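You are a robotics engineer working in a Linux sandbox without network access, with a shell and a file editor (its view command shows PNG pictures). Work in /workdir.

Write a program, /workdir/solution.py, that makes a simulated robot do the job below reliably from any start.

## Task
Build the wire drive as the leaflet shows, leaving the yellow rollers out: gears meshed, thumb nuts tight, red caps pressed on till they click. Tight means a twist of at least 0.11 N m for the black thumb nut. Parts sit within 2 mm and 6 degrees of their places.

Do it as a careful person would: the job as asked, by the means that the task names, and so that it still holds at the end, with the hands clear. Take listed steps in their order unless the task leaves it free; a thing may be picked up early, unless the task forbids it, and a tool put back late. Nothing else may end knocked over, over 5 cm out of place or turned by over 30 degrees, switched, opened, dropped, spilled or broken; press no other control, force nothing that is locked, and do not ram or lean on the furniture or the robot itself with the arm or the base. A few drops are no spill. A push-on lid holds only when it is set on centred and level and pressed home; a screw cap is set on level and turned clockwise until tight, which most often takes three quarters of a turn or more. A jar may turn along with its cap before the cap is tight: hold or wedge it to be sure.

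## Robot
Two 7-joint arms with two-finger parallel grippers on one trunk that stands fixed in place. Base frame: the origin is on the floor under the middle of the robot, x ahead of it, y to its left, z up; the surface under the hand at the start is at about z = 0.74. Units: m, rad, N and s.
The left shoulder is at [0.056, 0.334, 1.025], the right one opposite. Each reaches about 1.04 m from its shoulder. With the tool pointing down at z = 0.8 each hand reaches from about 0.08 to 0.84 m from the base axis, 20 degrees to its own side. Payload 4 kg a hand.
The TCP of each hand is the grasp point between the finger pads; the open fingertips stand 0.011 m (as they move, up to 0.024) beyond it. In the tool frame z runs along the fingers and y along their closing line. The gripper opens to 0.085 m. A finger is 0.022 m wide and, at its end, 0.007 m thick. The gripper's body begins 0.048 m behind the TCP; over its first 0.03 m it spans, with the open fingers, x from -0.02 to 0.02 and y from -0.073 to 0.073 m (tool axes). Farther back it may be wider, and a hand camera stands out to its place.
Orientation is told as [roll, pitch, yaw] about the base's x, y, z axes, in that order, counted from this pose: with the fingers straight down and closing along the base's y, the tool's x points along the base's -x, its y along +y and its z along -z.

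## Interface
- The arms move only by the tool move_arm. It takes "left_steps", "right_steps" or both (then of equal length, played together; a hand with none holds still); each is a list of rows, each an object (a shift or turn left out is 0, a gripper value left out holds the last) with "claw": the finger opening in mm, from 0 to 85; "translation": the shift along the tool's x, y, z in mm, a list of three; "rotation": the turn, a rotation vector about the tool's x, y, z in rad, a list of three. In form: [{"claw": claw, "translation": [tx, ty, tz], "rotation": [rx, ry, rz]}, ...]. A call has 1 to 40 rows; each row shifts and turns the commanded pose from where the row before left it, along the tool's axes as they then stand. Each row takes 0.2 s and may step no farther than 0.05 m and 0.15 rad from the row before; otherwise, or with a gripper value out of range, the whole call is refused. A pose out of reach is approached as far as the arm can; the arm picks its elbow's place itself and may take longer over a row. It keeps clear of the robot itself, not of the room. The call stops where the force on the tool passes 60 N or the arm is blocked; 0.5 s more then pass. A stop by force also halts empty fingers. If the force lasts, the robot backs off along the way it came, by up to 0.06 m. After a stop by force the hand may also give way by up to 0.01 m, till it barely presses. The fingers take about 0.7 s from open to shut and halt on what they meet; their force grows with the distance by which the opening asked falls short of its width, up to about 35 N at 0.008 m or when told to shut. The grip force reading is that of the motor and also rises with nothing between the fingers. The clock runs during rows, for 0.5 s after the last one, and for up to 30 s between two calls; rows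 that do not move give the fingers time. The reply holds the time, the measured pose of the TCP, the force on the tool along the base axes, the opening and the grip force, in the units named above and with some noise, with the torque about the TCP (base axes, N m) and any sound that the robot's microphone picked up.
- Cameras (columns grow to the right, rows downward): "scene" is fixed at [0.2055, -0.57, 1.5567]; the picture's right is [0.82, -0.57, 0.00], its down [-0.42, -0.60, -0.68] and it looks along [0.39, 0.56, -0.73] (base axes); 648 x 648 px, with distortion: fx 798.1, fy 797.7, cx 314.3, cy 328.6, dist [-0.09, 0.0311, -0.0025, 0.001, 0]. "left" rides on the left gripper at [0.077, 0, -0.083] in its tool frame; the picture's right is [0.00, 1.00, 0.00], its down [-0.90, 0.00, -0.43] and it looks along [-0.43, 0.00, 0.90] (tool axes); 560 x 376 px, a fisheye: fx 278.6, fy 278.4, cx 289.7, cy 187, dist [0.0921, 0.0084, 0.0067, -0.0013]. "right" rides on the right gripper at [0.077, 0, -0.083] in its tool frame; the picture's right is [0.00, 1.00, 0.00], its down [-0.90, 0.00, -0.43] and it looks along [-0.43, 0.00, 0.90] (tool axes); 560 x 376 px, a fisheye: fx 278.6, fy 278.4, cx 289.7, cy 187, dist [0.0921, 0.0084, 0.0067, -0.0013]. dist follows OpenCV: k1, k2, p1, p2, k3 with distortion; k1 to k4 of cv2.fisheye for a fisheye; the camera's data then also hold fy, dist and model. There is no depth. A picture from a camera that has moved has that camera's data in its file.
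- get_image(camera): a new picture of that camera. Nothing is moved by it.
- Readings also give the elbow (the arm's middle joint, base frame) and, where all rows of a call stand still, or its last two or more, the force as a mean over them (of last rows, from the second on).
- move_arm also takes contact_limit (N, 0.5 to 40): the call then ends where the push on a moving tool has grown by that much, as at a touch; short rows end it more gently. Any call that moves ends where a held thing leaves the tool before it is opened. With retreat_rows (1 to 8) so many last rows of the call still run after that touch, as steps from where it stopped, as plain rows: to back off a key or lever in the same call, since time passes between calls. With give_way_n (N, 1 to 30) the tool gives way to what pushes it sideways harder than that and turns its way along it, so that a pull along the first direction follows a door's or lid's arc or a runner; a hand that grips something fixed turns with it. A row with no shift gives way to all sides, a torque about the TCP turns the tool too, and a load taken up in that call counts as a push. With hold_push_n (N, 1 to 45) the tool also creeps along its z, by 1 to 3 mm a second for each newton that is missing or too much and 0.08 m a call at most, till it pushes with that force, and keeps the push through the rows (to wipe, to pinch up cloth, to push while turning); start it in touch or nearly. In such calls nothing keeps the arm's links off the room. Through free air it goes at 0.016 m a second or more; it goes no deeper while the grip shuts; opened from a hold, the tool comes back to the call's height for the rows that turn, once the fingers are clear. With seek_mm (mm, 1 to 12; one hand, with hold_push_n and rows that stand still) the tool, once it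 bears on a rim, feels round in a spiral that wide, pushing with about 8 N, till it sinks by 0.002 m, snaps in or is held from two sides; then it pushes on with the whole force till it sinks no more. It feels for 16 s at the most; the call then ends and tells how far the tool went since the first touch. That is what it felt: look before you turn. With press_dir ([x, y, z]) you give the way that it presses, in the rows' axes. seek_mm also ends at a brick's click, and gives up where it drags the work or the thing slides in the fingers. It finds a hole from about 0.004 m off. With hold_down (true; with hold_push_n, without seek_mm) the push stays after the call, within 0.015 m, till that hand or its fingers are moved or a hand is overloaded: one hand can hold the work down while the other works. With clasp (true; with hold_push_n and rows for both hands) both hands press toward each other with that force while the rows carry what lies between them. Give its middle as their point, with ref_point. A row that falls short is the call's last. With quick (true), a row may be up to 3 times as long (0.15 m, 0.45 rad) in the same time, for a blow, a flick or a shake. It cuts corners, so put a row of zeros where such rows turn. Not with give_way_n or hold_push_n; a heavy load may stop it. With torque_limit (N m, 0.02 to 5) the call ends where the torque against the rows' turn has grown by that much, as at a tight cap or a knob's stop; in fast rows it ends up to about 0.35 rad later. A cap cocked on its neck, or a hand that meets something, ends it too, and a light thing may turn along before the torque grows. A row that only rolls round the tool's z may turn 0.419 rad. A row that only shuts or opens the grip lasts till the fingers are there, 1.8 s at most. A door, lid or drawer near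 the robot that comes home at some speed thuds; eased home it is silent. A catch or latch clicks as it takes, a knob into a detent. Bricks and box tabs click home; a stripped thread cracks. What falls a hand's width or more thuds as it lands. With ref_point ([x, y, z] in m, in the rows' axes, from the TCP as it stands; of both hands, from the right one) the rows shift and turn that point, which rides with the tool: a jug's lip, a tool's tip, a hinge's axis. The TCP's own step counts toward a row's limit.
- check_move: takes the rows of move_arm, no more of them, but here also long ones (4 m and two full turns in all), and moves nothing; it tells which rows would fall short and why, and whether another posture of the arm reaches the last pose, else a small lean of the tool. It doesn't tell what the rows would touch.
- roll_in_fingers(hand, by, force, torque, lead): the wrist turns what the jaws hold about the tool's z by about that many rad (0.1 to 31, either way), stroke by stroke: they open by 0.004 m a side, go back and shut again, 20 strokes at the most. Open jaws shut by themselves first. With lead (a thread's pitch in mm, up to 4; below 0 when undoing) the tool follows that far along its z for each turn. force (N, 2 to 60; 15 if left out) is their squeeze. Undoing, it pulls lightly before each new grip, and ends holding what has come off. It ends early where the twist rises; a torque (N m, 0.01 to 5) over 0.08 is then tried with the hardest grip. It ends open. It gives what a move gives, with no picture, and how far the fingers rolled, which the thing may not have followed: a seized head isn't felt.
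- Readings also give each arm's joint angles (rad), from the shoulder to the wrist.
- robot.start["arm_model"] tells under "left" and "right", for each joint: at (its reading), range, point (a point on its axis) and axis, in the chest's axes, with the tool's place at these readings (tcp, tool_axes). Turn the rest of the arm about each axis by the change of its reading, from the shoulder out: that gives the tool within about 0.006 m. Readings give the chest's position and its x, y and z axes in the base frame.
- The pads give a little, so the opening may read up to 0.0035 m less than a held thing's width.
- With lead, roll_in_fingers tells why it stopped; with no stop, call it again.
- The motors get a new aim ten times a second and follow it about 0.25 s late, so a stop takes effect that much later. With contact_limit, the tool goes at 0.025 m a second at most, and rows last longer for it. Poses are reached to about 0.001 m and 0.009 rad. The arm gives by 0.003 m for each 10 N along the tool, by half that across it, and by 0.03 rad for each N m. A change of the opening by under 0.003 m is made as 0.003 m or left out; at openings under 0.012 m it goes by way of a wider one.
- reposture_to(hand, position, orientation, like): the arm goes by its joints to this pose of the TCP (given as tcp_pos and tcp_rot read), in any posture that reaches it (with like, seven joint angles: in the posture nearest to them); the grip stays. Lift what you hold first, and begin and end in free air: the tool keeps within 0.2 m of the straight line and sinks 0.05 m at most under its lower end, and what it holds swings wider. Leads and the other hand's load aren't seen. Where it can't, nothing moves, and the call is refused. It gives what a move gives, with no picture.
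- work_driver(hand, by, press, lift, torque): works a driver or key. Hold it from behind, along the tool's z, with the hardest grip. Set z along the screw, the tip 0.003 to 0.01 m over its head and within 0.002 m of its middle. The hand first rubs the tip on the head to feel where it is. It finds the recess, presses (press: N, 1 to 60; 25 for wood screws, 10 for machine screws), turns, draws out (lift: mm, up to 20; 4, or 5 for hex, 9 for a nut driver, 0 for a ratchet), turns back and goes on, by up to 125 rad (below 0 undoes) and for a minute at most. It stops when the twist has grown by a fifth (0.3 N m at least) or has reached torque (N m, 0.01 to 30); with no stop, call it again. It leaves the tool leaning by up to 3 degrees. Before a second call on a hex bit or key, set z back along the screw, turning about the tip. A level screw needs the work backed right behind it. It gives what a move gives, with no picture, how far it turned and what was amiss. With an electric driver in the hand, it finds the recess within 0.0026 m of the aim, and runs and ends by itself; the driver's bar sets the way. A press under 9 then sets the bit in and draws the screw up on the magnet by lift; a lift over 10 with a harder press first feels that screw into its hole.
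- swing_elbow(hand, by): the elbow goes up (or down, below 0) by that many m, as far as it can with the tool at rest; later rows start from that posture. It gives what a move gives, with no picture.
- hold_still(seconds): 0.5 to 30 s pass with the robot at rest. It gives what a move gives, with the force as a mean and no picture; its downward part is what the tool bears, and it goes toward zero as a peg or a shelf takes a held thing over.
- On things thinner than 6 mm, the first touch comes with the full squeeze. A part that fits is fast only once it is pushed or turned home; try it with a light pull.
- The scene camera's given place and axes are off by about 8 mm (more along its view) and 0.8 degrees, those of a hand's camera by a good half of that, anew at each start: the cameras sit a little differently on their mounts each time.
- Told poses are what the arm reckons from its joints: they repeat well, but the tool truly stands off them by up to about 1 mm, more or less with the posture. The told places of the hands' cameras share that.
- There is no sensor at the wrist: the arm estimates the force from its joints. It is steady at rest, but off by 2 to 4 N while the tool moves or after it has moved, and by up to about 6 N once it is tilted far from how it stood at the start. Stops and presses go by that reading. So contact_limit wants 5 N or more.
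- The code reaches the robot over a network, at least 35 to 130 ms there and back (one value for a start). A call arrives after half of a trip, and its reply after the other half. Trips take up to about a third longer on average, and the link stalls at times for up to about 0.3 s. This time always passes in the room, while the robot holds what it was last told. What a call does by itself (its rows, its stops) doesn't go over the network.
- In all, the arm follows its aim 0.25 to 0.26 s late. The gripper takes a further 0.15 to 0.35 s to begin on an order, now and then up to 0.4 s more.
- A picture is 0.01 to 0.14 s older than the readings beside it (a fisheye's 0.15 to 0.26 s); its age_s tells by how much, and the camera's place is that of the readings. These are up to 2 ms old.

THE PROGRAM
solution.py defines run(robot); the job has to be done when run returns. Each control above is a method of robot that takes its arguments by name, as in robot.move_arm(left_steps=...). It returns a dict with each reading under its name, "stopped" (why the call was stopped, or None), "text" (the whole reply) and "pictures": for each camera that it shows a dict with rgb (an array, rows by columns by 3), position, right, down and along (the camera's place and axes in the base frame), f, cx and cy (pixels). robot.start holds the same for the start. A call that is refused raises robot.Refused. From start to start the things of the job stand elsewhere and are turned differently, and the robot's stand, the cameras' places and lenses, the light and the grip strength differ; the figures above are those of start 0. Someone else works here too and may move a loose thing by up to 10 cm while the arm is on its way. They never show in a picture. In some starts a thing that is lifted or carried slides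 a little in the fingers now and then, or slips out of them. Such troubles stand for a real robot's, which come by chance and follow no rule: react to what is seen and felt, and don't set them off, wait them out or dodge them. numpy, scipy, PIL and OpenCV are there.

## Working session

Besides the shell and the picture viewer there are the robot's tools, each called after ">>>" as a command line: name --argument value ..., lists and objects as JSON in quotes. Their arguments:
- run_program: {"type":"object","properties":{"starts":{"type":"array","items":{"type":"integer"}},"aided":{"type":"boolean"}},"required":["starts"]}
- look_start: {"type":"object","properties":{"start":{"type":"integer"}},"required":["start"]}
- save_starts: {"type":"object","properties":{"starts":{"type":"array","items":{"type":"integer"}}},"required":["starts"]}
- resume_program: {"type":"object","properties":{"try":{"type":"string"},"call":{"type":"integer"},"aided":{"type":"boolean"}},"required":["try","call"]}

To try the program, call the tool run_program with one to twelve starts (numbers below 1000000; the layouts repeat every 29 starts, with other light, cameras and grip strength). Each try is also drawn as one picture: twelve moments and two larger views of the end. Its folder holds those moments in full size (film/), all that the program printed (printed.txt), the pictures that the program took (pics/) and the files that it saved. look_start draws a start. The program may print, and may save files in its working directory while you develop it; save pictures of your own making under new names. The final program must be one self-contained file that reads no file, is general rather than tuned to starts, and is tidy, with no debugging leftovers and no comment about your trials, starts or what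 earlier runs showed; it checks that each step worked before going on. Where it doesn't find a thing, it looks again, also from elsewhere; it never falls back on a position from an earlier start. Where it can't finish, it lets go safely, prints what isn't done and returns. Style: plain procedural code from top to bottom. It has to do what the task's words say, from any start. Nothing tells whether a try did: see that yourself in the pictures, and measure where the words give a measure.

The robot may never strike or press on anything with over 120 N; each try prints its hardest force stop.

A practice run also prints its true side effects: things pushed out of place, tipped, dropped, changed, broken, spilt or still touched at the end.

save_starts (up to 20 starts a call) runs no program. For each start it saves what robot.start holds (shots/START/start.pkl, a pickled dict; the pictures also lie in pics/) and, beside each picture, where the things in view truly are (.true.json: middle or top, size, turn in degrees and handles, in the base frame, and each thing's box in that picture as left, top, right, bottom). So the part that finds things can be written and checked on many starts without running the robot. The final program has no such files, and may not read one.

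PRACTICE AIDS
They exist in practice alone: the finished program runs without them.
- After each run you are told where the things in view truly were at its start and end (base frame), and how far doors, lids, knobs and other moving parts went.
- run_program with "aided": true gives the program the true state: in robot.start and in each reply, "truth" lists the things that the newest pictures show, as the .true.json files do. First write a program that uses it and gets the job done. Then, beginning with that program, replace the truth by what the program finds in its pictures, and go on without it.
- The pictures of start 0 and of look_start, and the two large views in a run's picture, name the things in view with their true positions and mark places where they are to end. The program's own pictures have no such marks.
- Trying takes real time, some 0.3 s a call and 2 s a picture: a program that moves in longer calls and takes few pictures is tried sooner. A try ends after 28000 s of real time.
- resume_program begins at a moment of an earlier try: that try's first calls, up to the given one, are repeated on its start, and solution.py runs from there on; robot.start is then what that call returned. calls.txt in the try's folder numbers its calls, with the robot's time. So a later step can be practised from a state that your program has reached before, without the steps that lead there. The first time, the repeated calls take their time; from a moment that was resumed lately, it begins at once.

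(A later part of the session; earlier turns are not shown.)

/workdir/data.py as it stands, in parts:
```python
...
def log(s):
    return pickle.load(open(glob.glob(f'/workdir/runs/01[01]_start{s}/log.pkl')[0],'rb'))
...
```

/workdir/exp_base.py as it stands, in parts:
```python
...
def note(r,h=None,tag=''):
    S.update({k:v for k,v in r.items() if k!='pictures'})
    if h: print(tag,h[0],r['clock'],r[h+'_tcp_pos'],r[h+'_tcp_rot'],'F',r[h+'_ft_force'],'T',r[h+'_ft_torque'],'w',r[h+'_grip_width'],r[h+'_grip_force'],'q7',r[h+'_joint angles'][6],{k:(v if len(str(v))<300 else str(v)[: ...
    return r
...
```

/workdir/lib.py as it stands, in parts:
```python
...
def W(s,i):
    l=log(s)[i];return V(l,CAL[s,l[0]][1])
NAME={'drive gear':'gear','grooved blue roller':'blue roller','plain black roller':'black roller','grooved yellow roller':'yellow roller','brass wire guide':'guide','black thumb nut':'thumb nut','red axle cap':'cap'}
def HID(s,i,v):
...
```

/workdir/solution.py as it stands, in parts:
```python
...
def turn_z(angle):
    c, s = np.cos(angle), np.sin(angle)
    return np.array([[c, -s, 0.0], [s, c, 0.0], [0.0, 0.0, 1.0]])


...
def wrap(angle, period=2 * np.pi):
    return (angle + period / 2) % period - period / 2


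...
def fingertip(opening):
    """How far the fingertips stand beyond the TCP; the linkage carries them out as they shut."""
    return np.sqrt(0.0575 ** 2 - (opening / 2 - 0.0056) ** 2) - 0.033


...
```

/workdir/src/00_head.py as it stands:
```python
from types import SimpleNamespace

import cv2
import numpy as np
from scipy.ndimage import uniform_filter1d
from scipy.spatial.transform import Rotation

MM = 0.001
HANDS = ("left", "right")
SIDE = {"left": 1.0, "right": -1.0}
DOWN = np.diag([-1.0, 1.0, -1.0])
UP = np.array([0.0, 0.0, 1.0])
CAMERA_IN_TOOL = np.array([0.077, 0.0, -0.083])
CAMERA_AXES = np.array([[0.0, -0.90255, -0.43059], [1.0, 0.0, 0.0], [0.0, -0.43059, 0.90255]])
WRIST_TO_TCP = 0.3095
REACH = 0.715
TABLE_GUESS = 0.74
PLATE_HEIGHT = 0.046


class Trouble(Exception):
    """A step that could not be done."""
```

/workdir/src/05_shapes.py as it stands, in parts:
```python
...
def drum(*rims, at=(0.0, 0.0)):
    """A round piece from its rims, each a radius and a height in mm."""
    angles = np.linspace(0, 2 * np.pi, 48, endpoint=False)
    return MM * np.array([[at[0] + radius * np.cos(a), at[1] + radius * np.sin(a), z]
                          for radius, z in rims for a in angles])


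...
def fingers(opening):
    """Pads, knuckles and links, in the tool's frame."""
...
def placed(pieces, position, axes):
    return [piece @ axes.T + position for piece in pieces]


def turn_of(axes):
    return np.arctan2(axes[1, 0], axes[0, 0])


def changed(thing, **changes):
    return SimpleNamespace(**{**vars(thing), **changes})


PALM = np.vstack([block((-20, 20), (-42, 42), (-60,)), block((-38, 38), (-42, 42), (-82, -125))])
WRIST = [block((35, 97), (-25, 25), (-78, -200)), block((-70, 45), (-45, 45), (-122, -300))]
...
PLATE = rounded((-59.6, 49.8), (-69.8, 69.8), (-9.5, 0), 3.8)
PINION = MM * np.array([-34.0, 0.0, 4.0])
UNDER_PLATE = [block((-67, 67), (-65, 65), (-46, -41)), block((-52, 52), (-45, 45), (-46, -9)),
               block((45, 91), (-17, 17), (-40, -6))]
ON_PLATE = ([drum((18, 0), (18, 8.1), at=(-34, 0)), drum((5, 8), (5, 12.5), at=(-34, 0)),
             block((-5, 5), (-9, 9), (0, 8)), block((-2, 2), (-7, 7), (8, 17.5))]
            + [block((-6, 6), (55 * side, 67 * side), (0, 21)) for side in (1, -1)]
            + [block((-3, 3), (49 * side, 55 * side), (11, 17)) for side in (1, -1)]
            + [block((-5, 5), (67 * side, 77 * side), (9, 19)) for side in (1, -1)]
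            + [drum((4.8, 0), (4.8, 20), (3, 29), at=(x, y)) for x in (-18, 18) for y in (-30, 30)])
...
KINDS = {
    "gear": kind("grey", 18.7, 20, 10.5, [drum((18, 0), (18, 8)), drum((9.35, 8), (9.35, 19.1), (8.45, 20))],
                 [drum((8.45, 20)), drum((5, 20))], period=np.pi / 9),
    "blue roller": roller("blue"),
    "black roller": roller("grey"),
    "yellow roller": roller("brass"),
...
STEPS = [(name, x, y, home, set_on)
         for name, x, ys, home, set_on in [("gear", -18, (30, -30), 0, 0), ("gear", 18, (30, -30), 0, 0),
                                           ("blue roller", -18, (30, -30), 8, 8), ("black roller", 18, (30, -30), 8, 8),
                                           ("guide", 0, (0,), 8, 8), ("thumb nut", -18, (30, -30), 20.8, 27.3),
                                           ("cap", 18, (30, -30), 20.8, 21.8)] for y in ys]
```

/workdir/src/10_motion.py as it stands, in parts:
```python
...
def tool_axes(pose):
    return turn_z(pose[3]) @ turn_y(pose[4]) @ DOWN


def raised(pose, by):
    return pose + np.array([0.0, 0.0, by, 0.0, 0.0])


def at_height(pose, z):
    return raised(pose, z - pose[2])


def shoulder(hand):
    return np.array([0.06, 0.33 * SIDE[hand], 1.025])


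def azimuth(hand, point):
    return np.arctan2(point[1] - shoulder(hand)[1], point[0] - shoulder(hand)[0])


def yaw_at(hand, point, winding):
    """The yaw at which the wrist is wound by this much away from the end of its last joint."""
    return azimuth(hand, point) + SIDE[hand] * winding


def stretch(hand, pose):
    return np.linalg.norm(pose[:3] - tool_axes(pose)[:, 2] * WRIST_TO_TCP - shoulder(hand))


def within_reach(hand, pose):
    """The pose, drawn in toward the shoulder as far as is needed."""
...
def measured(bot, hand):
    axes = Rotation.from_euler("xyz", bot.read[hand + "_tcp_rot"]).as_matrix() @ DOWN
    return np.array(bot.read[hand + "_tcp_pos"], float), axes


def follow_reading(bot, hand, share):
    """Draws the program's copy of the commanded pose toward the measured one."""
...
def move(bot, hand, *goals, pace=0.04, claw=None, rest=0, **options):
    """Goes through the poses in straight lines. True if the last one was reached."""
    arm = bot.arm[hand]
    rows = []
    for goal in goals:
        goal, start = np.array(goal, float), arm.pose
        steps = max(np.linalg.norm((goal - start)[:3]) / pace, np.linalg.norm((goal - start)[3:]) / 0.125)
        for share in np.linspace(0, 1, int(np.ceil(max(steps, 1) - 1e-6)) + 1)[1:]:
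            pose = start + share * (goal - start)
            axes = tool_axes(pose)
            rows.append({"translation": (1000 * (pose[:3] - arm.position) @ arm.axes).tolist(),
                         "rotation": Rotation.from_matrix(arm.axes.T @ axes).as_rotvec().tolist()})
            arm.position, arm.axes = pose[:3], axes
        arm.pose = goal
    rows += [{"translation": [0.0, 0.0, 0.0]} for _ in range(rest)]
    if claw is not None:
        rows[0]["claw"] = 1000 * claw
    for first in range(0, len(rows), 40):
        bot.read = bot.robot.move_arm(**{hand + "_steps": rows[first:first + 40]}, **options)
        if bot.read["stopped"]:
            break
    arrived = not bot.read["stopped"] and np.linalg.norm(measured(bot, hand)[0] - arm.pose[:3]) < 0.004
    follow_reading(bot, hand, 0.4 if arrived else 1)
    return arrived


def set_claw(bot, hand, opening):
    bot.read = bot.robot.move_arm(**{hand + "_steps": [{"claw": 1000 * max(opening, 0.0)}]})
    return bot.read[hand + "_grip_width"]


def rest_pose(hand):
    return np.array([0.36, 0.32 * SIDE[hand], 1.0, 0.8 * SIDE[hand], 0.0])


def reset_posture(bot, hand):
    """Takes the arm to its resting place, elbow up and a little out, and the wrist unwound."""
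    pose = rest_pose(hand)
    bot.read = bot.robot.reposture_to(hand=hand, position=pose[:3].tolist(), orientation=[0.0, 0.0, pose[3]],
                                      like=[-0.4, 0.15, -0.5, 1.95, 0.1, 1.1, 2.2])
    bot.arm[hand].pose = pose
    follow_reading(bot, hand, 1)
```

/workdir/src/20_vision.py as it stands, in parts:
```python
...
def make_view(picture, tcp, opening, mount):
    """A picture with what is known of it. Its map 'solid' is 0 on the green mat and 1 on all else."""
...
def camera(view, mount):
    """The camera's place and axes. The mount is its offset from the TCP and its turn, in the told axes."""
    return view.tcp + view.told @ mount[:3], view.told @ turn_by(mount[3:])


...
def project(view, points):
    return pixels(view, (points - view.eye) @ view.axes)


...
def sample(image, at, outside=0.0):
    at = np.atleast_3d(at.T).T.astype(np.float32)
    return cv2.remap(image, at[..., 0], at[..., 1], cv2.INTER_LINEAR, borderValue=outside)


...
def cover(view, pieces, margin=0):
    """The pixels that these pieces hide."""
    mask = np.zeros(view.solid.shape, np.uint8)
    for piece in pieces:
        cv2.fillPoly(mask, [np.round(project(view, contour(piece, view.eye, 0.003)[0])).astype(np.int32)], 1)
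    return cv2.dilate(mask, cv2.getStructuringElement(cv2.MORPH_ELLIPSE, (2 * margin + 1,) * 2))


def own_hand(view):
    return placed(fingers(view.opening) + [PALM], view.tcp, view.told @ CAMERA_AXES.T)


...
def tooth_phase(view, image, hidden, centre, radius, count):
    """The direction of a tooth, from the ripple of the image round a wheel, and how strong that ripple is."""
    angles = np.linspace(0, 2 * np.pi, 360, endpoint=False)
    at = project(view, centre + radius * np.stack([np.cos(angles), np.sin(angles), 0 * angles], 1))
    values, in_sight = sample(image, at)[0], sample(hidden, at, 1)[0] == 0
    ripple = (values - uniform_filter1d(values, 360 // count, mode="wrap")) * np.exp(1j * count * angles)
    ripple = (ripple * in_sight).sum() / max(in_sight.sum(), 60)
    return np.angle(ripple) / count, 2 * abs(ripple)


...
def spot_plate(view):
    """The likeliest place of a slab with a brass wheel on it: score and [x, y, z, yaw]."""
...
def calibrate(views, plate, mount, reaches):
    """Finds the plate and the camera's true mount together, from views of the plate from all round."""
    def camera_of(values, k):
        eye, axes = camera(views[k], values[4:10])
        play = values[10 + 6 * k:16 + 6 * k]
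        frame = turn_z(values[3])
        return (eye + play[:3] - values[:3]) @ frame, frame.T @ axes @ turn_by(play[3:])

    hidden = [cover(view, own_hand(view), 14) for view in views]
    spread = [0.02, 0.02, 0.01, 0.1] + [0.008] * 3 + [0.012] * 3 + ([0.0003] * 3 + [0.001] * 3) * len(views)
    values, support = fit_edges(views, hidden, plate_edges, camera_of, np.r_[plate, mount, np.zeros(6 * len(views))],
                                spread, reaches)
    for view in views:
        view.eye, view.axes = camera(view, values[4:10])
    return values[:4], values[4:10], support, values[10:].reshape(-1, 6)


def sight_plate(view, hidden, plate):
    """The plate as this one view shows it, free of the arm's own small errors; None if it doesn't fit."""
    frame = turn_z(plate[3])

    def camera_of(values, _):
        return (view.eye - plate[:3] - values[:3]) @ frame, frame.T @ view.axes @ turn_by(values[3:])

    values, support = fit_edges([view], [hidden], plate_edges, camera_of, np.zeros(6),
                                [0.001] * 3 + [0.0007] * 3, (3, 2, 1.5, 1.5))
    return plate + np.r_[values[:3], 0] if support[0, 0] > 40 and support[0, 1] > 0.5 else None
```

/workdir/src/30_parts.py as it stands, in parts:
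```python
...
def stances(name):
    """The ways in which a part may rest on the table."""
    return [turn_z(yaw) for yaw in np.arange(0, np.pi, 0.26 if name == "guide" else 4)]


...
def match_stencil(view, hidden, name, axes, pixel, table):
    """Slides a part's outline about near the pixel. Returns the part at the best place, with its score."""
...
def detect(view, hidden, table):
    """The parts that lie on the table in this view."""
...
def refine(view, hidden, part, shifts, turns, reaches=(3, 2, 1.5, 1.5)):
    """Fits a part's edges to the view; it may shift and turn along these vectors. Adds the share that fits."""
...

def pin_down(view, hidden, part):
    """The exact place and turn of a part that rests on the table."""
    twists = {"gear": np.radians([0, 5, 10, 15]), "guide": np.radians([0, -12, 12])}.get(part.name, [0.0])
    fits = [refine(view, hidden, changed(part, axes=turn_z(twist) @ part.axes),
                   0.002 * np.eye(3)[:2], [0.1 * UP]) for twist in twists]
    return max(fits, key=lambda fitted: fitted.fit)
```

View /workdir/v/a.png

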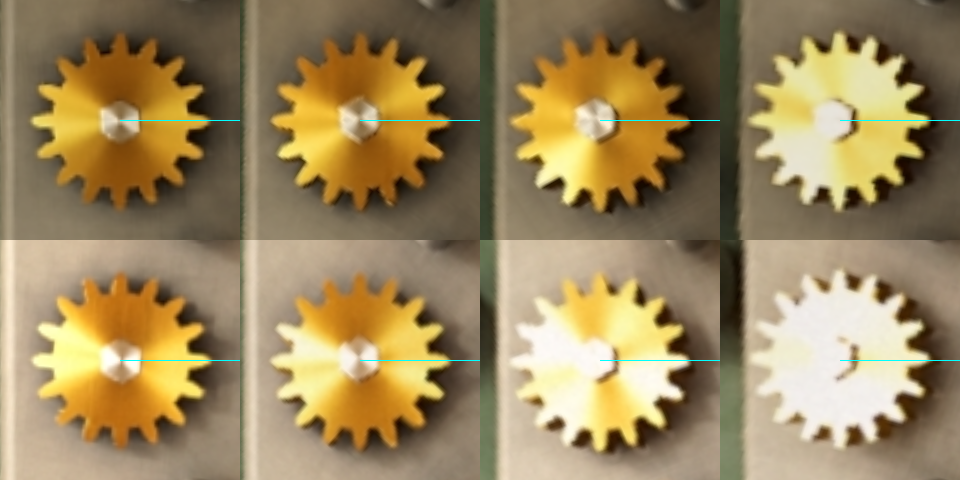

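```bash
cd /workdir && python3 - <<'E'
import re
def sub(f,a,b):
    s=open(f).read();assert s.count(a)==1,(f,a,s.count(a));open(f,'w').write(s.replace(a,b))
sub('src/00_head.py','PLATE_HEIGHT = 0.046\n','''PLATE_HEIGHT = 0.046
TRAVEL_HEIGHT = 0.145
SURVEY_HEIGHT = 0.235
''')
sub('src/10_motion.py','''def rest_pose(hand):
    return np.array([0.36, 0.32 * SIDE[hand], 1.0, 0.8 * SIDE[hand], 0.0])


def reset_posture(bot, hand):
    """Takes the arm to its resting place, elbow up and a little out, and the wrist unwound."""
    pose = rest_pose(hand)
    bot.read = bot.robot.reposture_to(hand=hand, position=pose[:3].tolist(), orientation=[0.0, 0.0, pose[3]],
                                      like=[-0.4, 0.15, -0.5, 1.95, 0.1, 1.1, 2.2])
    bot.arm[hand].pose = pose
    follow_reading(bot, hand, 1)
''','''def rise(bot, hand, height=TRAVEL_HEIGHT, **options):
    """Takes the hand straight up to this height over the table, unless it is higher already."""
    pose = bot.arm[hand].pose
    return pose[2] > bot.table + height - 0.002 or move(bot, hand, at_height(pose, bot.table + height), pace=0.02, **options)


def park(bot, hand):
    """Takes the arm to its resting place, elbow up and a little out, and the wrist unwound."""
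    arm = bot.arm[hand]
    rise(bot, hand)
    if arm.pose[2] < bot.table + SURVEY_HEIGHT:
        move(bot, hand, within_reach(hand, at_height(arm.pose, bot.table + SURVEY_HEIGHT)))
    arm.pose = np.array([0.34, 0.39 * SIDE[hand], 1.02, SIDE[hand], 0.0])
    bot.read = bot.robot.reposture_to(hand=hand, position=arm.pose[:3].tolist(), orientation=[0.0, 0.0, SIDE[hand]],
                                      like=[-0.55, 0.15, -0.5, 1.95, 0.1, 1.1, 2.2])
    follow_reading(bot, hand, 1)
    bot.busy = None


def travel(bot, hand, pose, **options):
    """Goes to the pose, or to the travel height over it, with the other arm out of the way."""
    if bot.busy not in (None, hand):
        park(bot, bot.busy)
    bot.busy = hand
    pose = within_reach(hand, at_height(pose, max(pose[2], bot.table + TRAVEL_HEIGHT)))
    return rise(bot, hand) and move(bot, hand, pose, **options)
''')
sub('src/20_vision.py','''    return values[:4], values[4:10], support, values[10:].reshape(-1, 6)
''','''    return values[:4], values[4:10], np.median(support[:, 1])
''')
s=open('src/20_vision.py').read();open('v/sight_plate.txt','w').write(s[s.index('def sight_plate'):]);open('src/20_vision.py','w').write(s[:s.index('def sight_plate')].rstrip()+'\n')
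sub('src/30_parts.py','''def pin_down(view, hidden, part):
    """The exact place and turn of a part that rests on the table."""
    twists = {"gear": np.radians([0, 5, 10, 15]), "guide": np.radians([0, -12, 12])}.get(part.name, [0.0])
    fits = [refine(view, hidden, changed(part, axes=turn_z(twist) @ part.axes),
                   0.002 * np.eye(3)[:2], [0.1 * UP]) for twist in twists]
    return max(fits, key=lambda fitted: fitted.fit)
''','''def pin_down(view, hidden, part, table):
    """The exact place and turn of a part that rests on the table."""
    guesses = [match_stencil(view, hidden, part.name, axes, project(view, part.position), table)
               for axes in stances(part.name)]
    if part.name == "gear":
        guesses = [changed(guesses[0], axes=turn_z(twist)) for twist in np.radians([0, 5, 10, 15])]
    elif part.name == "guide":
        guesses += [changed(guess, position=part.position) for guess in guesses]
    return max((refine(view, hidden, guess, 0.002 * np.eye(3)[:2], [0.1 * UP]) for guess in guesses),
               key=lambda fitted: fitted.fit)
''')
E
cat > src/40_survey.py <<'E'
# ---------------------------------------------------------------- knowing what lies where

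CELL = 0.004
GRID = np.stack(np.broadcast_arrays(np.arange(0.0, 1.1, CELL)[:, None], np.arange(-0.8, 0.8, CELL), 0.0), -1)


def look(bot, hand):
    picture = bot.robot.get_image(camera=hand)["pictures"][hand]
    return make_view(picture, bot.read[hand + "_tcp_pos"], bot.read[hand + "_grip_width"], bot.arm[hand].mount)


def view_pose(hand, target, winding, lean, distance):
    """The pose from which the camera has the target in plain sight, ahead of the fingers."""
    pose = np.array([0.0, 0.0, 0.0, yaw_at(hand, target, winding), lean])
    pose[:3] = target - tool_axes(pose) @ (distance * np.array([-0.243, 0.0, 0.97]) + CAMERA_IN_TOOL)
    return within_reach(hand, pose)


def look_from(bot, hand, pose):
    if not travel(bot, hand, pose, claw=0.085, rest=2):
        park(bot, hand)
        travel(bot, hand, pose, claw=0.085, rest=2)
    return look(bot, hand)


def table_of(bot, hand):
    """Each arm has its own reckoning of where the plate and the table are."""
    return bot.arm[hand].plate[2] - PLATE_HEIGHT


def body(part):
    return placed(KINDS[part.name].body, part.position, part.axes)


def radius_of(part):
    return np.linalg.norm((np.vstack(body(part)) - part.position)[:, :2], axis=1).max()


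def apart(one, other):
    return np.linalg.norm((one - other)[..., :2], axis=-1)


def fixture(bot, hand):
    """The plate and all that belongs on it so far."""
    plate = bot.arm[hand].plate
    pieces = [PLATE] + UNDER_PLATE + ON_PLATE + [piece for part in bot.built for piece in body(part)]
    return placed(pieces, plate[:3], turn_z(plate[3]))


def forget(bot, part):
    bot.parts = [other for other in bot.parts if other is not part]


def notice(bot, hand, view):
    """Brings the list of loose parts and the map of the bare mat up to date. Returns the pixels that are hidden."""
    hidden = cover(view, own_hand(view) + fixture(bot, hand), 2)
    bare = cv2.erode(np.uint8((view.solid < 0.3) & (hidden == 0)), np.ones((3, 3), np.uint8))
    bot.bare |= sample(bare, project(view, GRID + UP * table_of(bot, hand))) > 0
    for part in bot.parts:
        if sample(bare, project(view, part.position + drum((400 * KINDS[part.name].width, 0)))).mean() > 0.7:
            forget(bot, part)
    for seen in detect(view, hidden, table_of(bot, hand)):
        same = [part for part in bot.parts
                if apart(part.position, seen.position) < 0.75 * (radius_of(part) + radius_of(seen))]
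        for part in same:
            forget(bot, part)
        part = max(same, key=lambda known: max(known.votes.values()), default=changed(seen, votes={}, failures=[]))
        weight = seen.clarity ** 2 * (seen.score - 0.4) * (5 if seen.name == "yellow roller" else 1)
        part.votes[seen.name] = part.votes.get(seen.name, 0) + weight
        part.name = max(part.votes, key=part.votes.get)
        if seen.clarity >= min(part.clarity, 0.7):
            part.position, part.axes, part.clarity = seen.position, seen.axes, seen.clarity
        bot.parts.append(part)
    return hidden


def lookouts(bot, hand):
    """Poses high over this arm's half of the table, the likeliest first."""
    places = [(0.42, 0.2, 0.0), (0.62, 0.24, -0.25), (0.55, 0.05, 0.0), (0.36, 0.34, 0.0), (0.58, 0.34, -0.1),
              (0.36, 0.02, 0.0), (0.68, 0.1, -0.3)]
    return [np.array([x, y * SIDE[hand], bot.table + SURVEY_HEIGHT, yaw_at(hand, (x, y * SIDE[hand]), 0.3), lean])
            for x, y, lean in places]


def find_plate(bot, hand):
    """Looks over the table till the plate is found. Returns it, and the views that were taken."""
    views = []
    for count, pose in enumerate(lookouts(bot, hand)):
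        views.append(look_from(bot, hand, pose))
        if count > 0:
            score, plate = max(map(spot_plate, views[-2:]), key=lambda found: found[0])
            if score > 0.2:
                views.append(look_from(bot, hand, view_pose(hand, plate[:3], 0.4, 0.0, 0.26)))
                score, plate = spot_plate(views[-1])
                if score > 0.65:
                    return plate, views
    raise Trouble("the fixture plate was not found")


def survey(bot, hand):
    """Finds the plate, learns how this hand's camera is mounted, and notes the parts that lie about."""
    arm = bot.arm[hand]
    for _ in range(3):
        plate, views = find_plate(bot, hand)
        close = [look_from(bot, hand, view_pose(hand, plate[:3], *how))
                 for how in [(0.5, 0, 0.17), (0.5, -0.5, 0.17), (1.4, 0, 0.17), (1.9, -0.45, 0.17),
                             (2.5, 0, 0.17), (3.4, 0, 0.17), (3.4, 0.45, 0.2)]]
        plate, mount = max(spot_plate(close[0]), (0.5, plate), key=lambda found: found[0])[1], arm.mount
        for count, reaches in [(1, (12, 6, 3)), (3, (12, 6, 3)), (len(close), (10, 5, 2, 1.5, 1.5))]:
            plate, mount, support = calibrate(close[:count], plate, mount, reaches)
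        dbg("cal", hand, plate * 1000, (mount - arm.mount) * 1000, support)  #DBG
        if support > 0.6:
            break
    else:
        raise Trouble("the fixture plate could not be measured")
    arm.plate, arm.mount, bot.table = plate, mount, plate[2] - PLATE_HEIGHT
    for view in views + close:
        view.eye, view.axes = camera(view, mount)
        notice(bot, hand, view)
    centre = plate[:3] + turn_z(plate[3]) @ (PINION + 0.004 * UP)
    bot.pinion_tooth = tooth_phase(close[0], close[0].rgb[..., 0].copy(), cover(close[0], own_hand(close[0])),
                                   centre, 0.0165, 16) - plate[3]
    dbg("pinion", np.degrees(bot.pinion_tooth))  #DBG


def candidates(bot, name):
    """The loose parts of this kind that are still needed, the surest first."""
    needed = sum(step[0] == name for step in STEPS[len(bot.built):])
    parts = [part for part in bot.parts if part.name == name and len(part.failures) < 6]
    return sorted(parts, key=lambda part: -part.votes[name] / (1 + len(part.failures)))[:needed]


def search(bot, name):
    """Looks all over the table, and round the plate from each side, till a part of this kind is seen."""
    for round_plate in (False, True):
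        for hand in sorted(HANDS, key=lambda hand: hand != bot.busy):
            poses = [view_pose(hand, bot.arm[hand].plate[:3] + [x, y * SIDE[hand], 0.0], winding, 0.0, 0.24)
                     for x, y, winding in [(-0.1, 0, 0.4), (0, 0.12, 2.0), (0.12, 0, 3.4), (0.15, 0.15, 3.2)]]
            for pose in poses if round_plate else lookouts(bot, hand):
                notice(bot, hand, look_from(bot, hand, pose))
                if candidates(bot, name):
                    return
    raise Trouble(f"no {name} was found on the table")
E
cat > src/50_plan.py <<'E'
# ---------------------------------------------------------------- choosing grasps

PICK_SPARE = 0.009
PLACE_SPARE = 0.006


def hand_points(opening):
    """Points all over the hand, in the tool's frame."""
    shares = np.linspace(0, 1, 9)[:, None, None, None]
    points = np.vstack([(piece + shares * (piece[:, None] - piece)).reshape(-1, 3)
                        for piece in fingers(opening) + [PALM] + WRIST])
    return points[np.unique(np.round(points / 0.002), axis=0, return_index=True)[1]]


def surroundings(bot, hand, but=None):
    """How far each known thing extends in a fan of directions, and how deep each cell lies in unknown ground."""
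    plate = bot.arm[hand].plate
    ways = np.vstack([drum((1000, 0))[::2] @ turn_z(plate[3]).T, 2 * UP])
    pieces = fixture(bot, hand) + [piece for part in bot.parts if part is not but for piece in body(part)]
    known = bot.bare | (apart(GRID, plate[:3]) < 0.125)
    for part in bot.parts:
        known = known | (apart(GRID, part.position) < radius_of(part) + 0.012)
    known = cv2.morphologyEx(np.uint8(known), cv2.MORPH_CLOSE, np.ones((3, 3), np.uint8))
    depth = CELL * (cv2.distanceTransform(1 - known, cv2.DIST_L2, 5) - cv2.distanceTransform(known, cv2.DIST_L2, 5))
    return SimpleNamespace(ways=ways, limits=np.array([(piece @ ways.T).max(0) for piece in pieces]),
                           depth=depth, table=table_of(bot, hand))


def clearance(room, points, enough):
    """The room that these points have on their way straight down. What is unknown counts as a steep hill."""
    depth = sample(room.depth, (points - GRID[0, 0])[:, [1, 0]] / CELL, 1.0)[0]
    free = min(enough, ((points[:, 2] - room.table) / 2.3 - depth).min())
    along = points @ room.ways.T
    for limits in room.limits[(along.min(0) - room.limits).max(1) < enough]:
        free = min(free, (along[along[:, -1] < limits[-1] + enough] - limits).max(1).min())
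    return free


def width_at(part, yaw):
    """The width that the fingers meet when they close on the part at this yaw."""
    if part.name == "guide" and abs(wrap(yaw - turn_of(part.axes), np.pi)) > np.pi / 4:
        return 0.0196
    return KINDS[part.name].width


def grasp_pose(part, yaw, lean):
    shape = KINDS[part.name]
    tips = shape.grip - shape.height / 2 + max(0.0, 0.011 * abs(np.sin(lean)) - 0.0012)
    pose = np.array([*(part.position + UP * tips), yaw, lean])
    pose[:3] -= tool_axes(pose)[:, 2] * fingertip(width_at(part, yaw))
    return pose


def grasp_yaws(hand, part, period):
    """The yaws that the wrist can take at the part; with a period, only those square to the part."""
    if not period:
        return yaw_at(hand, part.position, np.arange(0.25, 4.8, 0.13))
    first = SIDE[hand] * (turn_of(part.axes) - yaw_at(hand, part.position, 0.25)) % period
    return yaw_at(hand, part.position, np.arange(0.25 + first, 4.8, period))


def best_grasp(hand, part, room, yaws, leans, spare, failures=()):
    """The way to hold the part with most room for the hand and a clear sight for its camera, or None."""
    grasps, points = [], {}
    for lean in leans:
        for yaw in yaws:
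            pose, width = grasp_pose(part, yaw, lean), width_at(part, yaw)
            reach = stretch(hand, at_height(pose, room.table + TRAVEL_HEIGHT))
            if not (0.38 if lean else 0.2) < reach < REACH or SIDE[hand] * pose[1] < -0.15:
                continue
            if width not in points:
                points[width] = hand_points(width + spare)
            axes = tool_axes(pose)
            free = clearance(room, points[width] @ axes.T + pose[:3], 0.006)
            sight = clearance(room, np.linspace(part.position + 0.01 * UP, pose[:3] + axes @ CAMERA_IN_TOOL, 30), 0.02)
            winding = SIDE[hand] * (yaw - azimuth(hand, pose))
            cost = (1.0 * (0.006 - free) / MM + 4 * max(0.002 - free, 0) / MM + 0.1 * (0.02 - sight) / MM
                    + 0.15 * abs(winding - 1.0) + 10 * max(reach - 0.6, 0) + 3 * max(-SIDE[hand] * pose[1], 0) + 4 * abs(lean)
                    + sum(2.0 for other, tried in failures if other == hand and abs(tried - yaw) < 0.5))
            grasps.append(SimpleNamespace(hand=hand, part=part, pose=pose, width=width, free=free, cost=cost))
    return min(grasps, key=lambda grasp: grasp.cost, default=None)


def seat_of(bot, hand, step, home=False):
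    """The part of this step in its place on the plate."""
    name, x, y, home_foot, set_on_foot = step
    plate = bot.arm[hand].plate
    local = MM * np.array([x, y, home_foot if home else set_on_foot]) + UP * KINDS[name].height / 2
    return SimpleNamespace(name=name, position=plate[:3] + turn_z(plate[3]) @ local, axes=turn_z(plate[3] + np.pi / 2))


def plan_place(bot, hand, step):
    seat = seat_of(bot, hand, step)
    yaws = grasp_yaws(hand, seat, np.pi if seat.name == "guide" else 0)
    return best_grasp(hand, seat, surroundings(bot, hand), yaws, [0.0], PLACE_SPARE)


def plan_pick(bot, step, parts):
    """The best grasp on any of these parts. It is 'direct' if the part can be fitted from that grasp."""
    grasps = []
    for hand in HANDS:
        place = plan_place(bot, hand, step)
        for part in parts:
            room = surroundings(bot, hand, but=part)
            square = part.name == "guide"
            direct = place and best_grasp(hand, part, room, grasp_yaws(hand, part, np.pi * square), [0.0],
                                          PICK_SPARE, part.failures)
            if direct:
                grasps.append(changed(direct, direct=True, cost=direct.cost + 0.5 * place.cost + 0.3 * (hand != bot.busy)))
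            if not direct or direct.free < 0.003:
                other = best_grasp(hand, part, room, grasp_yaws(hand, part, np.pi / 2 * square),
                                   [0.0, -0.15, 0.15, -0.3, 0.3, -0.45, 0.45], PICK_SPARE, part.failures)
                if other:
                    grasps.append(changed(other, direct=False, cost=other.cost + 8))
    if not grasps:
        raise Trouble(f"the {step[0]} is out of reach")
    return min(grasps, key=lambda grasp: grasp.cost)


def plan_set_down(bot, held, step):
    """A free spot on the mat from which the held part can be taken again and fitted: the pose to let go in."""
    hand = held.hand
    room = surroundings(bot, hand)
    plate = bot.arm[hand].plate[:3]
    spots = GRID[::5, ::5][(room.depth[::5, ::5] < -0.04) & (apart(GRID[::5, ::5], plate) < 0.3)]
    spots = spots + UP * (room.table + KINDS[held.name].height / 2)
    takers = [taker for taker in HANDS if plan_place(bot, taker, step)]
    grasps = []
    for spot in spots[np.argsort(apart(spots, plate - [0.1, 0.0, 0.0]))]:
        if not any(0.25 < apart(spot, shoulder(taker)) < 0.66 and SIDE[taker] * spot[1] > -0.12 for taker in takers):
            continue
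        free = clearance(room, spot[None], 0.06)
        part = SimpleNamespace(name=held.name, position=spot, axes=np.eye(3))
        grasp = free > 0.04 and best_grasp(hand, part, room, grasp_yaws(hand, part, 0)[::2], [held.lean], 0.016)
        if grasp:
            grasps.append(changed(grasp, cost=grasp.cost + 0.2 * (0.06 - free) / MM))
        if len(grasps) > 25:
            break
    if not grasps:
        raise Trouble(f"there is no free spot for the {held.name}")
    grasp = min(grasps, key=lambda grasp: grasp.cost)
    return carrying_pose(held, grasp.part.position, grasp.pose[3])


def carrying_pose(held, position, yaw):
    """The pose of the hand that puts the held part's middle at this position."""
    pose = np.array([*position, yaw, held.lean])
    pose[:3] -= tool_axes(pose) @ held.offset
    return pose
E
cat > src/60_handle.py <<'E'
# ---------------------------------------------------------------- picking up and setting down

def lower(bot, hand, pose, pace=0.003, limit=8, **options):
    """Goes to the pose slowly and stops at a touch. Returns how far above it the hand is then."""
    move(bot, hand, pose, pace=pace, contact_limit=limit, **options)
    return measured(bot, hand)[0][2] - pose[2]


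def holding(bot, held):
    return "left the tool" not in (bot.read["stopped"] or "") and bot.read[held.hand + "_grip_width"] > held.width - 0.0045


def look_about(bot, hand, point):
    """Looks at the mat all round this point, for a part that has been moved or has fallen."""
    arm = bot.arm[hand]
    rise(bot, hand)
    winding = np.clip(SIDE[hand] * (arm.pose[3] - azimuth(hand, arm.pose)), 0.3, 4.5)
    notice(bot, hand, look_from(bot, hand, view_pose(hand, np.array([*point[:2], bot.table]), winding, 0.0, 0.27)))


def aim(bot, grasp):
    """Brings the open fingers over the part and looks at it closely. Returns it as seen, or None if it isn't right."""
    hand, part, name = grasp.hand, grasp.part, grasp.part.name
    expected = part.position
    if not travel(bot, hand, grasp.pose, claw=grasp.width + PICK_SPARE):
        dbg("travel failed")  #DBG
        park(bot, hand)
        return None
    above = raised(grasp.pose, 0.04 - KINDS[name].grip)
    if lower(bot, hand, above, pace=0.005, limit=12, rest=2) > 0.003:
        dbg("blocked above")  #DBG
        look_about(bot, hand, expected)
        return None
    view = look(bot, hand)
    hidden = notice(bot, hand, view)
    if not any(part is other for other in bot.parts) or apart(part.position, expected) > 0.012:
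        dbg("gone", name, expected)  #DBG
        look_about(bot, hand, expected)
        return None
    seen = pin_down(view, hidden, part, table_of(bot, hand))
    dbg("aim", name, part.name, seen.position * 1000, (seen.position - expected) * 1000, "yaw", turn_of(seen.axes), "fit", seen.fit, "score", seen.score, part.votes)  #DBG
    if part.name != name or seen.fit < 0.42:
        return None
    part.position, part.axes = seen.position, seen.axes
    return seen


def pick_up(bot, grasp):
    """Takes the part. Returns how it lies in the hand, or None if it isn't held."""
    hand, part = grasp.hand, grasp.part
    yaw, lean = grasp.pose[3:]
    part.failures.append((hand, yaw))
    seen = aim(bot, grasp)
    if seen is None:
        return None
    if part.name == "guide":
        yaw += wrap(turn_of(seen.axes) - yaw, np.pi / 2)
    final = best_grasp(hand, seen, surroundings(bot, hand, but=part), [yaw], [lean], PICK_SPARE)
    if not final or final.width != grasp.width or abs(yaw - grasp.pose[3]) > 0.3 or final.free < min(grasp.free - 0.0005, 0.002):
        dbg("replan", final and final.free, grasp.free, yaw - grasp.pose[3])  #DBG
        return None
    lower(bot, hand, at_height(final.pose, bot.arm[hand].pose[2] - 0.003))
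    if lower(bot, hand, final.pose) > 0.0015:
        dbg("blocked")  #DBG
        return None
    dbg("down err", (measured(bot, hand)[0] - final.pose[:3]) * 1000)  #DBG
    width = set_claw(bot, hand, final.width - 0.009)
    if not -0.0035 < width - final.width < 0.0015:
        dbg("bad width", width)  #DBG
        set_claw(bot, hand, final.width + PICK_SPARE)
        return None
    view = look(bot, hand)
    hidden = cover(view, own_hand(view)[2:] + fixture(bot, hand), 2)
    gripped = refine(view, hidden, seen, 0.001 * np.eye(3)[:2], [0.04 * UP])
    position, axes = measured(bot, hand)
    held = SimpleNamespace(hand=hand, name=part.name, width=final.width, lean=lean,
                           offset=(gripped.position - position) @ axes, twist=turn_of(gripped.axes) - turn_of(axes @ DOWN))
    dbg("held", width, "offset", held.offset * 1000, "shift", (gripped.position - seen.position) @ axes * 1000, "twist", wrap(turn_of(gripped.axes) - turn_of(seen.axes)), "fit", gripped.fit)  #DBG
    bot.bare |= apart(GRID, part.position) < radius_of(part) + 0.012
    forget(bot, part)
    bot.held = held
    rise(bot, hand)
    return held if holding(bot, held) else lost(bot, held)


def lost(bot, held):
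    """Lets a part that has slipped from the fingers come to rest, and looks where it is."""
    print(f"The {held.name} slipped out of the fingers.")
    bot.held = None
    point = measured(bot, held.hand)[0]
    bot.read = bot.robot.hold_still(seconds=2)
    look_about(bot, held.hand, point)


def carry(bot, held, pose):
    """Takes the held part to the travel height over this pose. False if it was lost on the way."""
    for _ in range(2):
        arrived = travel(bot, held.hand, pose)
        if not holding(bot, held):
            lost(bot, held)
            return False
        if arrived:
            return True
        park(bot, held.hand)
    raise Trouble(f"the arm can't get to where the {held.name} is to go")


def let_go(bot, held, spare):
    set_claw(bot, held.hand, held.width + spare)
    bot.held = None


def set_down(bot, held, step):
    """Puts the held part on a free spot of the mat."""
    hand = held.hand
    pose = plan_set_down(bot, held, step)
    dbg("set down", pose)  #DBG
    if carry(bot, held, pose):
        lower(bot, hand, raised(pose, 0.01), pace=0.005, limit=12)
        lower(bot, hand, raised(pose, -0.001), pace=0.002)
        let_go(bot, held, PICK_SPARE)
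        rise(bot, hand, rest=2)
        notice(bot, hand, look(bot, hand))
E
cat > src/70_build.py <<'E'
# ---------------------------------------------------------------- fitting the parts

STILL = {"translation": [0.0, 0.0, 0.0]}


def meshing_tooth(bot, step):
    """Where a tooth of this gear has to point, on the plate, to meet a gap of the wheel that drives it."""
    place = MM * np.array([*step[1:3], 0.0])
    driver, tooth, count = PINION, bot.pinion_tooth, 16
    for part in bot.built:
        if apart(part.position, place) < 0.04:
            driver, tooth, count = part.position, turn_of(part.axes), 18
    way = np.arctan2(*(place - driver)[[1, 0]])
    return way + np.pi - wrap(tooth - way, 2 * np.pi / count) * count / 18 + np.pi / 18


def seek(bot, hand):
    """Presses lightly and feels round till the held part sinks."""
    bot.read = bot.robot.move_arm(**{hand + "_steps": [STILL] * 5}, hold_push_n=10, seek_mm=3)
    follow_reading(bot, hand, 1)


def slide_on(bot, held, pose):
    """Lowers the held part onto its post, feeling for the way where it is held up. True if it went on."""
    hand, arm = held.hand, bot.arm[held.hand]
    entry = table_of(bot, hand) + PLATE_HEIGHT + 0.031 + KINDS[held.name].height / 2 + held.offset[2]
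    move(bot, hand, at_height(pose, entry + 0.02), pace=0.02)
    lower(bot, hand, at_height(pose, entry))
    dbg("entry err", (measured(bot, hand)[0] - at_height(pose, entry)[:3]) * 1000, bot.read[hand + "_tcp_rot"])  #DBG
    goal = raised(pose, -0.002)
    for twist in (0.045, -0.045, 0.09, -0.09, 0.135, -0.135, 0.18, 0.0):
        gap = lower(bot, hand, goal, pace=0.002) - 0.002
        dbg("gap", gap * 1000, (measured(bot, hand)[0] - pose[:3])[:2] * 1000, bot.read[hand + "_ft_force"])  #DBG
        if not holding(bot, held) or gap < 0.003:
            break
        if held.name != "gear" or gap > 0.011:
            seek(bot, hand)
            goal[:2] = arm.pose[:2]
            dbg("seek", (arm.pose - pose)[:3] * 1000)  #DBG
            if arm.pose[2] - pose[2] < gap - 0.002:
                continue
        goal[3] = pose[3] + twist
        move(bot, hand, raised(arm.pose, 0.002), at_height(goal, arm.pose[2] + 0.002), pace=0.002)
    return holding(bot, held) and gap < 0.003


def tighten(bot, held):
    """Runs the thumb nut down its stud till it is tight."""
    hand = held.hand
    for _ in range(6):
        bot.read = bot.robot.roll_in_fingers(hand=hand, by=14, force=25, torque=0.22, lead=1.0)
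        bot.held = None
        follow_reading(bot, hand, 1)
        dbg("rolled", bot.read.get("fingers rolled"), bot.arm[hand].pose)  #DBG
        if "torque asked for" in (bot.read["stopped"] or ""):
            return True
    return False


def press_cap(bot, hand, seat, yaw):
    """Presses the cap with the shut fingertips till it clicks."""
    arm = bot.arm[hand]
    top = np.array([*(seat.position + UP * (KINDS["cap"].height / 2 + fingertip(0.0))), yaw, 0.0])
    move(bot, hand, at_height(arm.pose, top[2] + 0.012), raised(top, 0.012), pace=0.01)
    set_claw(bot, hand, 0.0)
    gap = lower(bot, hand, raised(top, -0.003), pace=0.002)
    dbg("cap touch", gap * 1000 - 3)  #DBG
    for force in (30, 45, 45):
        bot.read = bot.robot.move_arm(**{hand + "_steps": [STILL] * 10}, hold_push_n=force)
        follow_reading(bot, hand, 1)
        dbg("press", force, (arm.pose - top)[:3] * 1000, bot.read[hand + "_ft_force"])  #DBG
        if "snap" in str(bot.read.get("heard")):
            return True
    return False


def inspect(bot, hand, step, twist):
    """Looks at the part on the plate. Returns it in the plate's frame if it sits in its place, or None."""
    arm, seat = bot.arm[hand], seat_of(bot, hand, step, home=True)
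    seat.axes = turn_z(twist)
    move(bot, hand, at_height(arm.pose, bot.table + 0.125), pace=0.02, rest=2)
    move(bot, hand, arm.pose, claw=0.06, rest=3)
    view = look(bot, hand)
    notice(bot, hand, view)
    seen = refine(view, cover(view, own_hand(view), 2), seat, np.diag([0.0004, 0.0004, 0.002]), [0.05 * UP])
    off = seen.position - seat.position
    dbg("inspect", step, off * 1000, wrap(turn_of(seen.axes) - twist), seen.fit)  #DBG
    if seen.fit < 0.3 or np.linalg.norm(off) > 0.002:
        return None
    frame = turn_z(arm.plate[3])
    return changed(seen, position=(seat.position - arm.plate[:3]) @ frame, axes=frame.T @ seen.axes)


def fit(bot, held, step):
    """Fits the held part. True if it is in its place, False if it is loose again and has to be fetched anew."""
    hand, arm = held.hand, bot.arm[held.hand]
    place = plan_place(bot, hand, step)
    seat, yaw = place.part, place.pose[3]
    if held.name == "gear":
        yaw += wrap(arm.plate[3] + meshing_tooth(bot, step) - held.twist - yaw, KINDS["gear"].period)
    elif held.name == "guide":
        yaw += wrap(turn_of(seat.axes) - held.twist - yaw, np.pi)
    pose = carrying_pose(held, seat.position, yaw)
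    dbg("place", step, pose, "free", place.free * 1000, "cost", place.cost)  #DBG
    if not carry(bot, held, pose):
        return False
    if not slide_on(bot, held, pose):
        if holding(bot, held):
            set_down(bot, held, step)
        else:
            lost(bot, held)
        return False
    twist = arm.pose[3] + held.twist
    if held.name == "thumb nut":
        if not tighten(bot, held):
            raise Trouble("a thumb nut doesn't get tight")
    else:
        let_go(bot, held, PLACE_SPARE)
    if held.name == "cap" and not press_cap(bot, hand, seat, yaw):
        raise Trouble("a cap doesn't click")
    part = inspect(bot, hand, step, twist)
    if part is None:
        raise Trouble(f"the {held.name} doesn't sit in its place")
    bot.built.append(part)
    if held.name == "thumb nut":
        park(bot, hand)
    return True


def install(bot, step):
    """Fetches a part for this step of the leaflet and fits it."""
    name = step[0]
    for _ in range(14):
        if not candidates(bot, name):
            search(bot, name)
        grasp = plan_pick(bot, step, candidates(bot, name))
        dbg("PICK", name, grasp.hand, grasp.pose, "direct", grasp.direct, "free", grasp.free * 1000, "cost", grasp.cost)  #DBG
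        held = pick_up(bot, grasp)
        if held and not grasp.direct:
            set_down(bot, held, step)
        elif held and fit(bot, held, step):
            return
    raise Trouble(f"the {name} could not be fitted")


def run(robot):
    arms = {hand: SimpleNamespace(position=np.zeros(3), axes=DOWN, pose=np.zeros(5), plate=None,
                                  mount=np.r_[CAMERA_IN_TOOL @ CAMERA_AXES, 0.0, 0.0, 0.0]) for hand in HANDS}
    bot = SimpleNamespace(robot=robot, read=robot.start, arm=arms, table=TABLE_GUESS, busy=None, held=None,
                          parts=[], built=[], bare=np.zeros(GRID.shape[:2], bool), pinion_tooth=0.0)
    dev_start(bot)  #DBG
    try:
        for hand in HANDS:
            follow_reading(bot, hand, 1)
            park(bot, hand)
        for hand in HANDS:
            survey(bot, hand)
        dev_parts(bot)  #DBG
        for step in STEPS:
            install(bot, step)
        print("The wire drive is built.")
    except (Trouble, robot.Refused) as trouble:
        print(f"Stopped, as {trouble}. Not done:", ", ".join(step[0] for step in STEPS[len(bot.built):]))
        if bot.held:
            set_down(bot, bot.held, STEPS[len(bot.built)])
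    if bot.busy:
        park(bot, bot.busy)
E
cat > src/x_dev.py <<'E'
import pickle, time as _time, traceback, copy
np.set_printoptions(precision=3, suppress=True, linewidth=200)
_DEV = SimpleNamespace(file=None, bot=None, views=[], t0=_time.time())
def _fmt(a):
    if isinstance(a, (float, np.floating)): return '%.3f' % a
    if isinstance(a, dict): return '{' + ', '.join(f'{k}: {_fmt(v)}' for k, v in a.items()) + '}'
    return str(a)
def dbg(*args):
    if _DEV.file: print('%6.1f' % _DEV.bot.read.get('clock', 0), *map(_fmt, args), file=_DEV.file, flush=True)
class _Proxy:
    def __init__(self, robot): self.r = robot; self.Refused = robot.Refused; self.start = robot.start; self.n = 0
    def __getattr__(self, name):
        def call(**kw):
            r = getattr(self.r, name)(**kw); self.n += 1
            extra = {k: str(v)[:160] for k, v in r.items() if not k.startswith(('left_', 'right_', 'chest', 'arm_')) and k not in ('text', 'clock', 'pictures', 'truth') and v is not None}
            if extra and name != 'get_image': dbg('   call', self.n, name, extra)
            if name == 'get_image':
                b = _DEV.bot; h = kw['camera']
                _DEV.views.append(dict(hand=h, read={k: v for k, v in b.read.items() if k not in ('pictures', 'text', 'truth')}, picture=r['pictures'][h], truth=r.get('truth'), call=self.n,
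                                       built=[vars(p).copy() for p in b.built], parts=[copy.deepcopy(vars(p)) for p in b.parts], held=b.held and vars(b.held).copy(), by=[f.name for f in traceback.extract_stack()[-5:-2]]))
                dbg('   view', len(_DEV.views) - 1, 'call', self.n, _DEV.views[-1]['by'][-2:], b.read[h + '_joint angles'])
            return r
        return call
def dev_start(bot):
    _DEV.file = open('dbg.txt', 'w'); _DEV.bot = bot; bot.robot = _Proxy(bot.robot)
def dev_parts(bot):
    for p in sorted(bot.parts, key=lambda p: p.name): dbg('part', p.name, p.position, p.clarity, p.votes)
_run = run
def run(robot):
    try: _run(robot)
    finally:
        b = _DEV.bot
        pickle.dump(dict(views=_DEV.views, cal={h: (b.arm[h].plate, b.arm[h].mount) for h in HANDS}, bare=b.bare), open('log.pkl', 'wb'))
        print('real %.0f s, clock %.0f, pictures %d' % (_time.time() - _DEV.t0, b.read.get('clock', 0), len(_DEV.views)))
E
cat > build.py <<'E'
import sys,glob
dev=len(sys.argv)>1 and sys.argv[1]=='dev'
parts=sorted(glob.glob('/workdir/src/[0-9]*.py'))+(['/workdir/src/x_dev.py']+sys.argv[2:] if dev else [])
s='\n\n'.join(open(p).read() for p in parts)
if not dev: s=''.join(l for l in s.splitlines(True) if not l.rstrip().endswith('#DBG'))
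compile(s,'solution.py','exec');open('/workdir/solution.py','w').write(s);print(len(s.splitlines()),'lines')
E
python3 - <<'E'
f='/workdir/src/20_vision.py';s=open(f).read()
s=s.replace('''from the ripple of the image round a wheel, and how strong that ripple is."""''','''from the ripple of the image round a wheel."""''')
s=s.replace('''    ripple = (ripple * in_sight).sum() / max(in_sight.sum(), 60)
    return np.angle(ripple) / count, 2 * abs(ripple)
''','''    return np.angle((ripple * in_sight).sum()) / count
''')
open(f,'w').write(s)
E
cat >> lib.py <<'E'
def dbg(*a): print(*a)
E
cat > t_plan.py <<'E'
from lib import *
for s in map(int,sys.argv[1:]):
    t=time.time()
    bot=SimpleNamespace(arm={h:SimpleNamespace(plate=CAL[s,h][0],mount=CAL[s,h][1]) for h in HANDS},table=.74,busy=None,parts=[],built=[],bare=np.zeros(GRID.shape[:2],bool))
    for i in range(18): notice(bot,log(s)[i][0],W(s,i))
    v=W(s,11);p=CAL[s,'right'][0]
    print('START',s,round(time.time()-t,1),'pinion',np.degrees(tooth_phase(v,v.rgb[...,0].copy(),cover(v,own_hand(v)),p[:3]+turn_z(p[3])@(PINION+[0,0,.004]),.0165,16)).round(1),[(p.name[:7],round(max(p.votes.values()),1)) for p in bot.parts if max(p.votes.values())<.6 or len(p.votes)>1],len(bot.parts))
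    for st in STEPS:
        t=time.time();c=candidates(bot,st[0])
        if not c: print('  none',st[0]);bot.built.append(SimpleNamespace(name=st[0],position=MM*np.array([st[1],st[2],st[3]])+UP*KINDS[st[0]].height/2,axes=turn_z(np.pi/2)));continue
        g=plan_pick(bot,st,c);forget(bot,g.part);bot.bare|=apart(GRID,g.part.position)<.03;pl=plan_place(bot,g.hand,st);sd=None
        if not g.direct: sd=plan_set_down(bot,SimpleNamespace(hand=g.hand,name=st[0],lean=g.pose[4],offset=np.zeros(3)),st)
        if len(sys.argv)<3 or not g.direct or g.free<.003: print('  ',st[0],g.hand[0],g.pose,g.direct,'free %.1f cost %.1f'%(g.free*1e3,g.cost),pl and 'place yaw %.0f free %.1f cost %.1f'%(np.degrees(pl.pose[3]),pl.free*1e3,pl.cost),sd,round(time.time()-t,1))
        bot.built.append(SimpleNamespace(name=st[0],position=MM*np.array([st[1],st[2],st[3]])+UP*KINDS[st[0]].height/2,axes=turn_z(np.pi/2)))
E
python3 t_plan.py 12; python3 t_plan.py 1 2 3 5 7 9 14 17 20 22 28
```

```text
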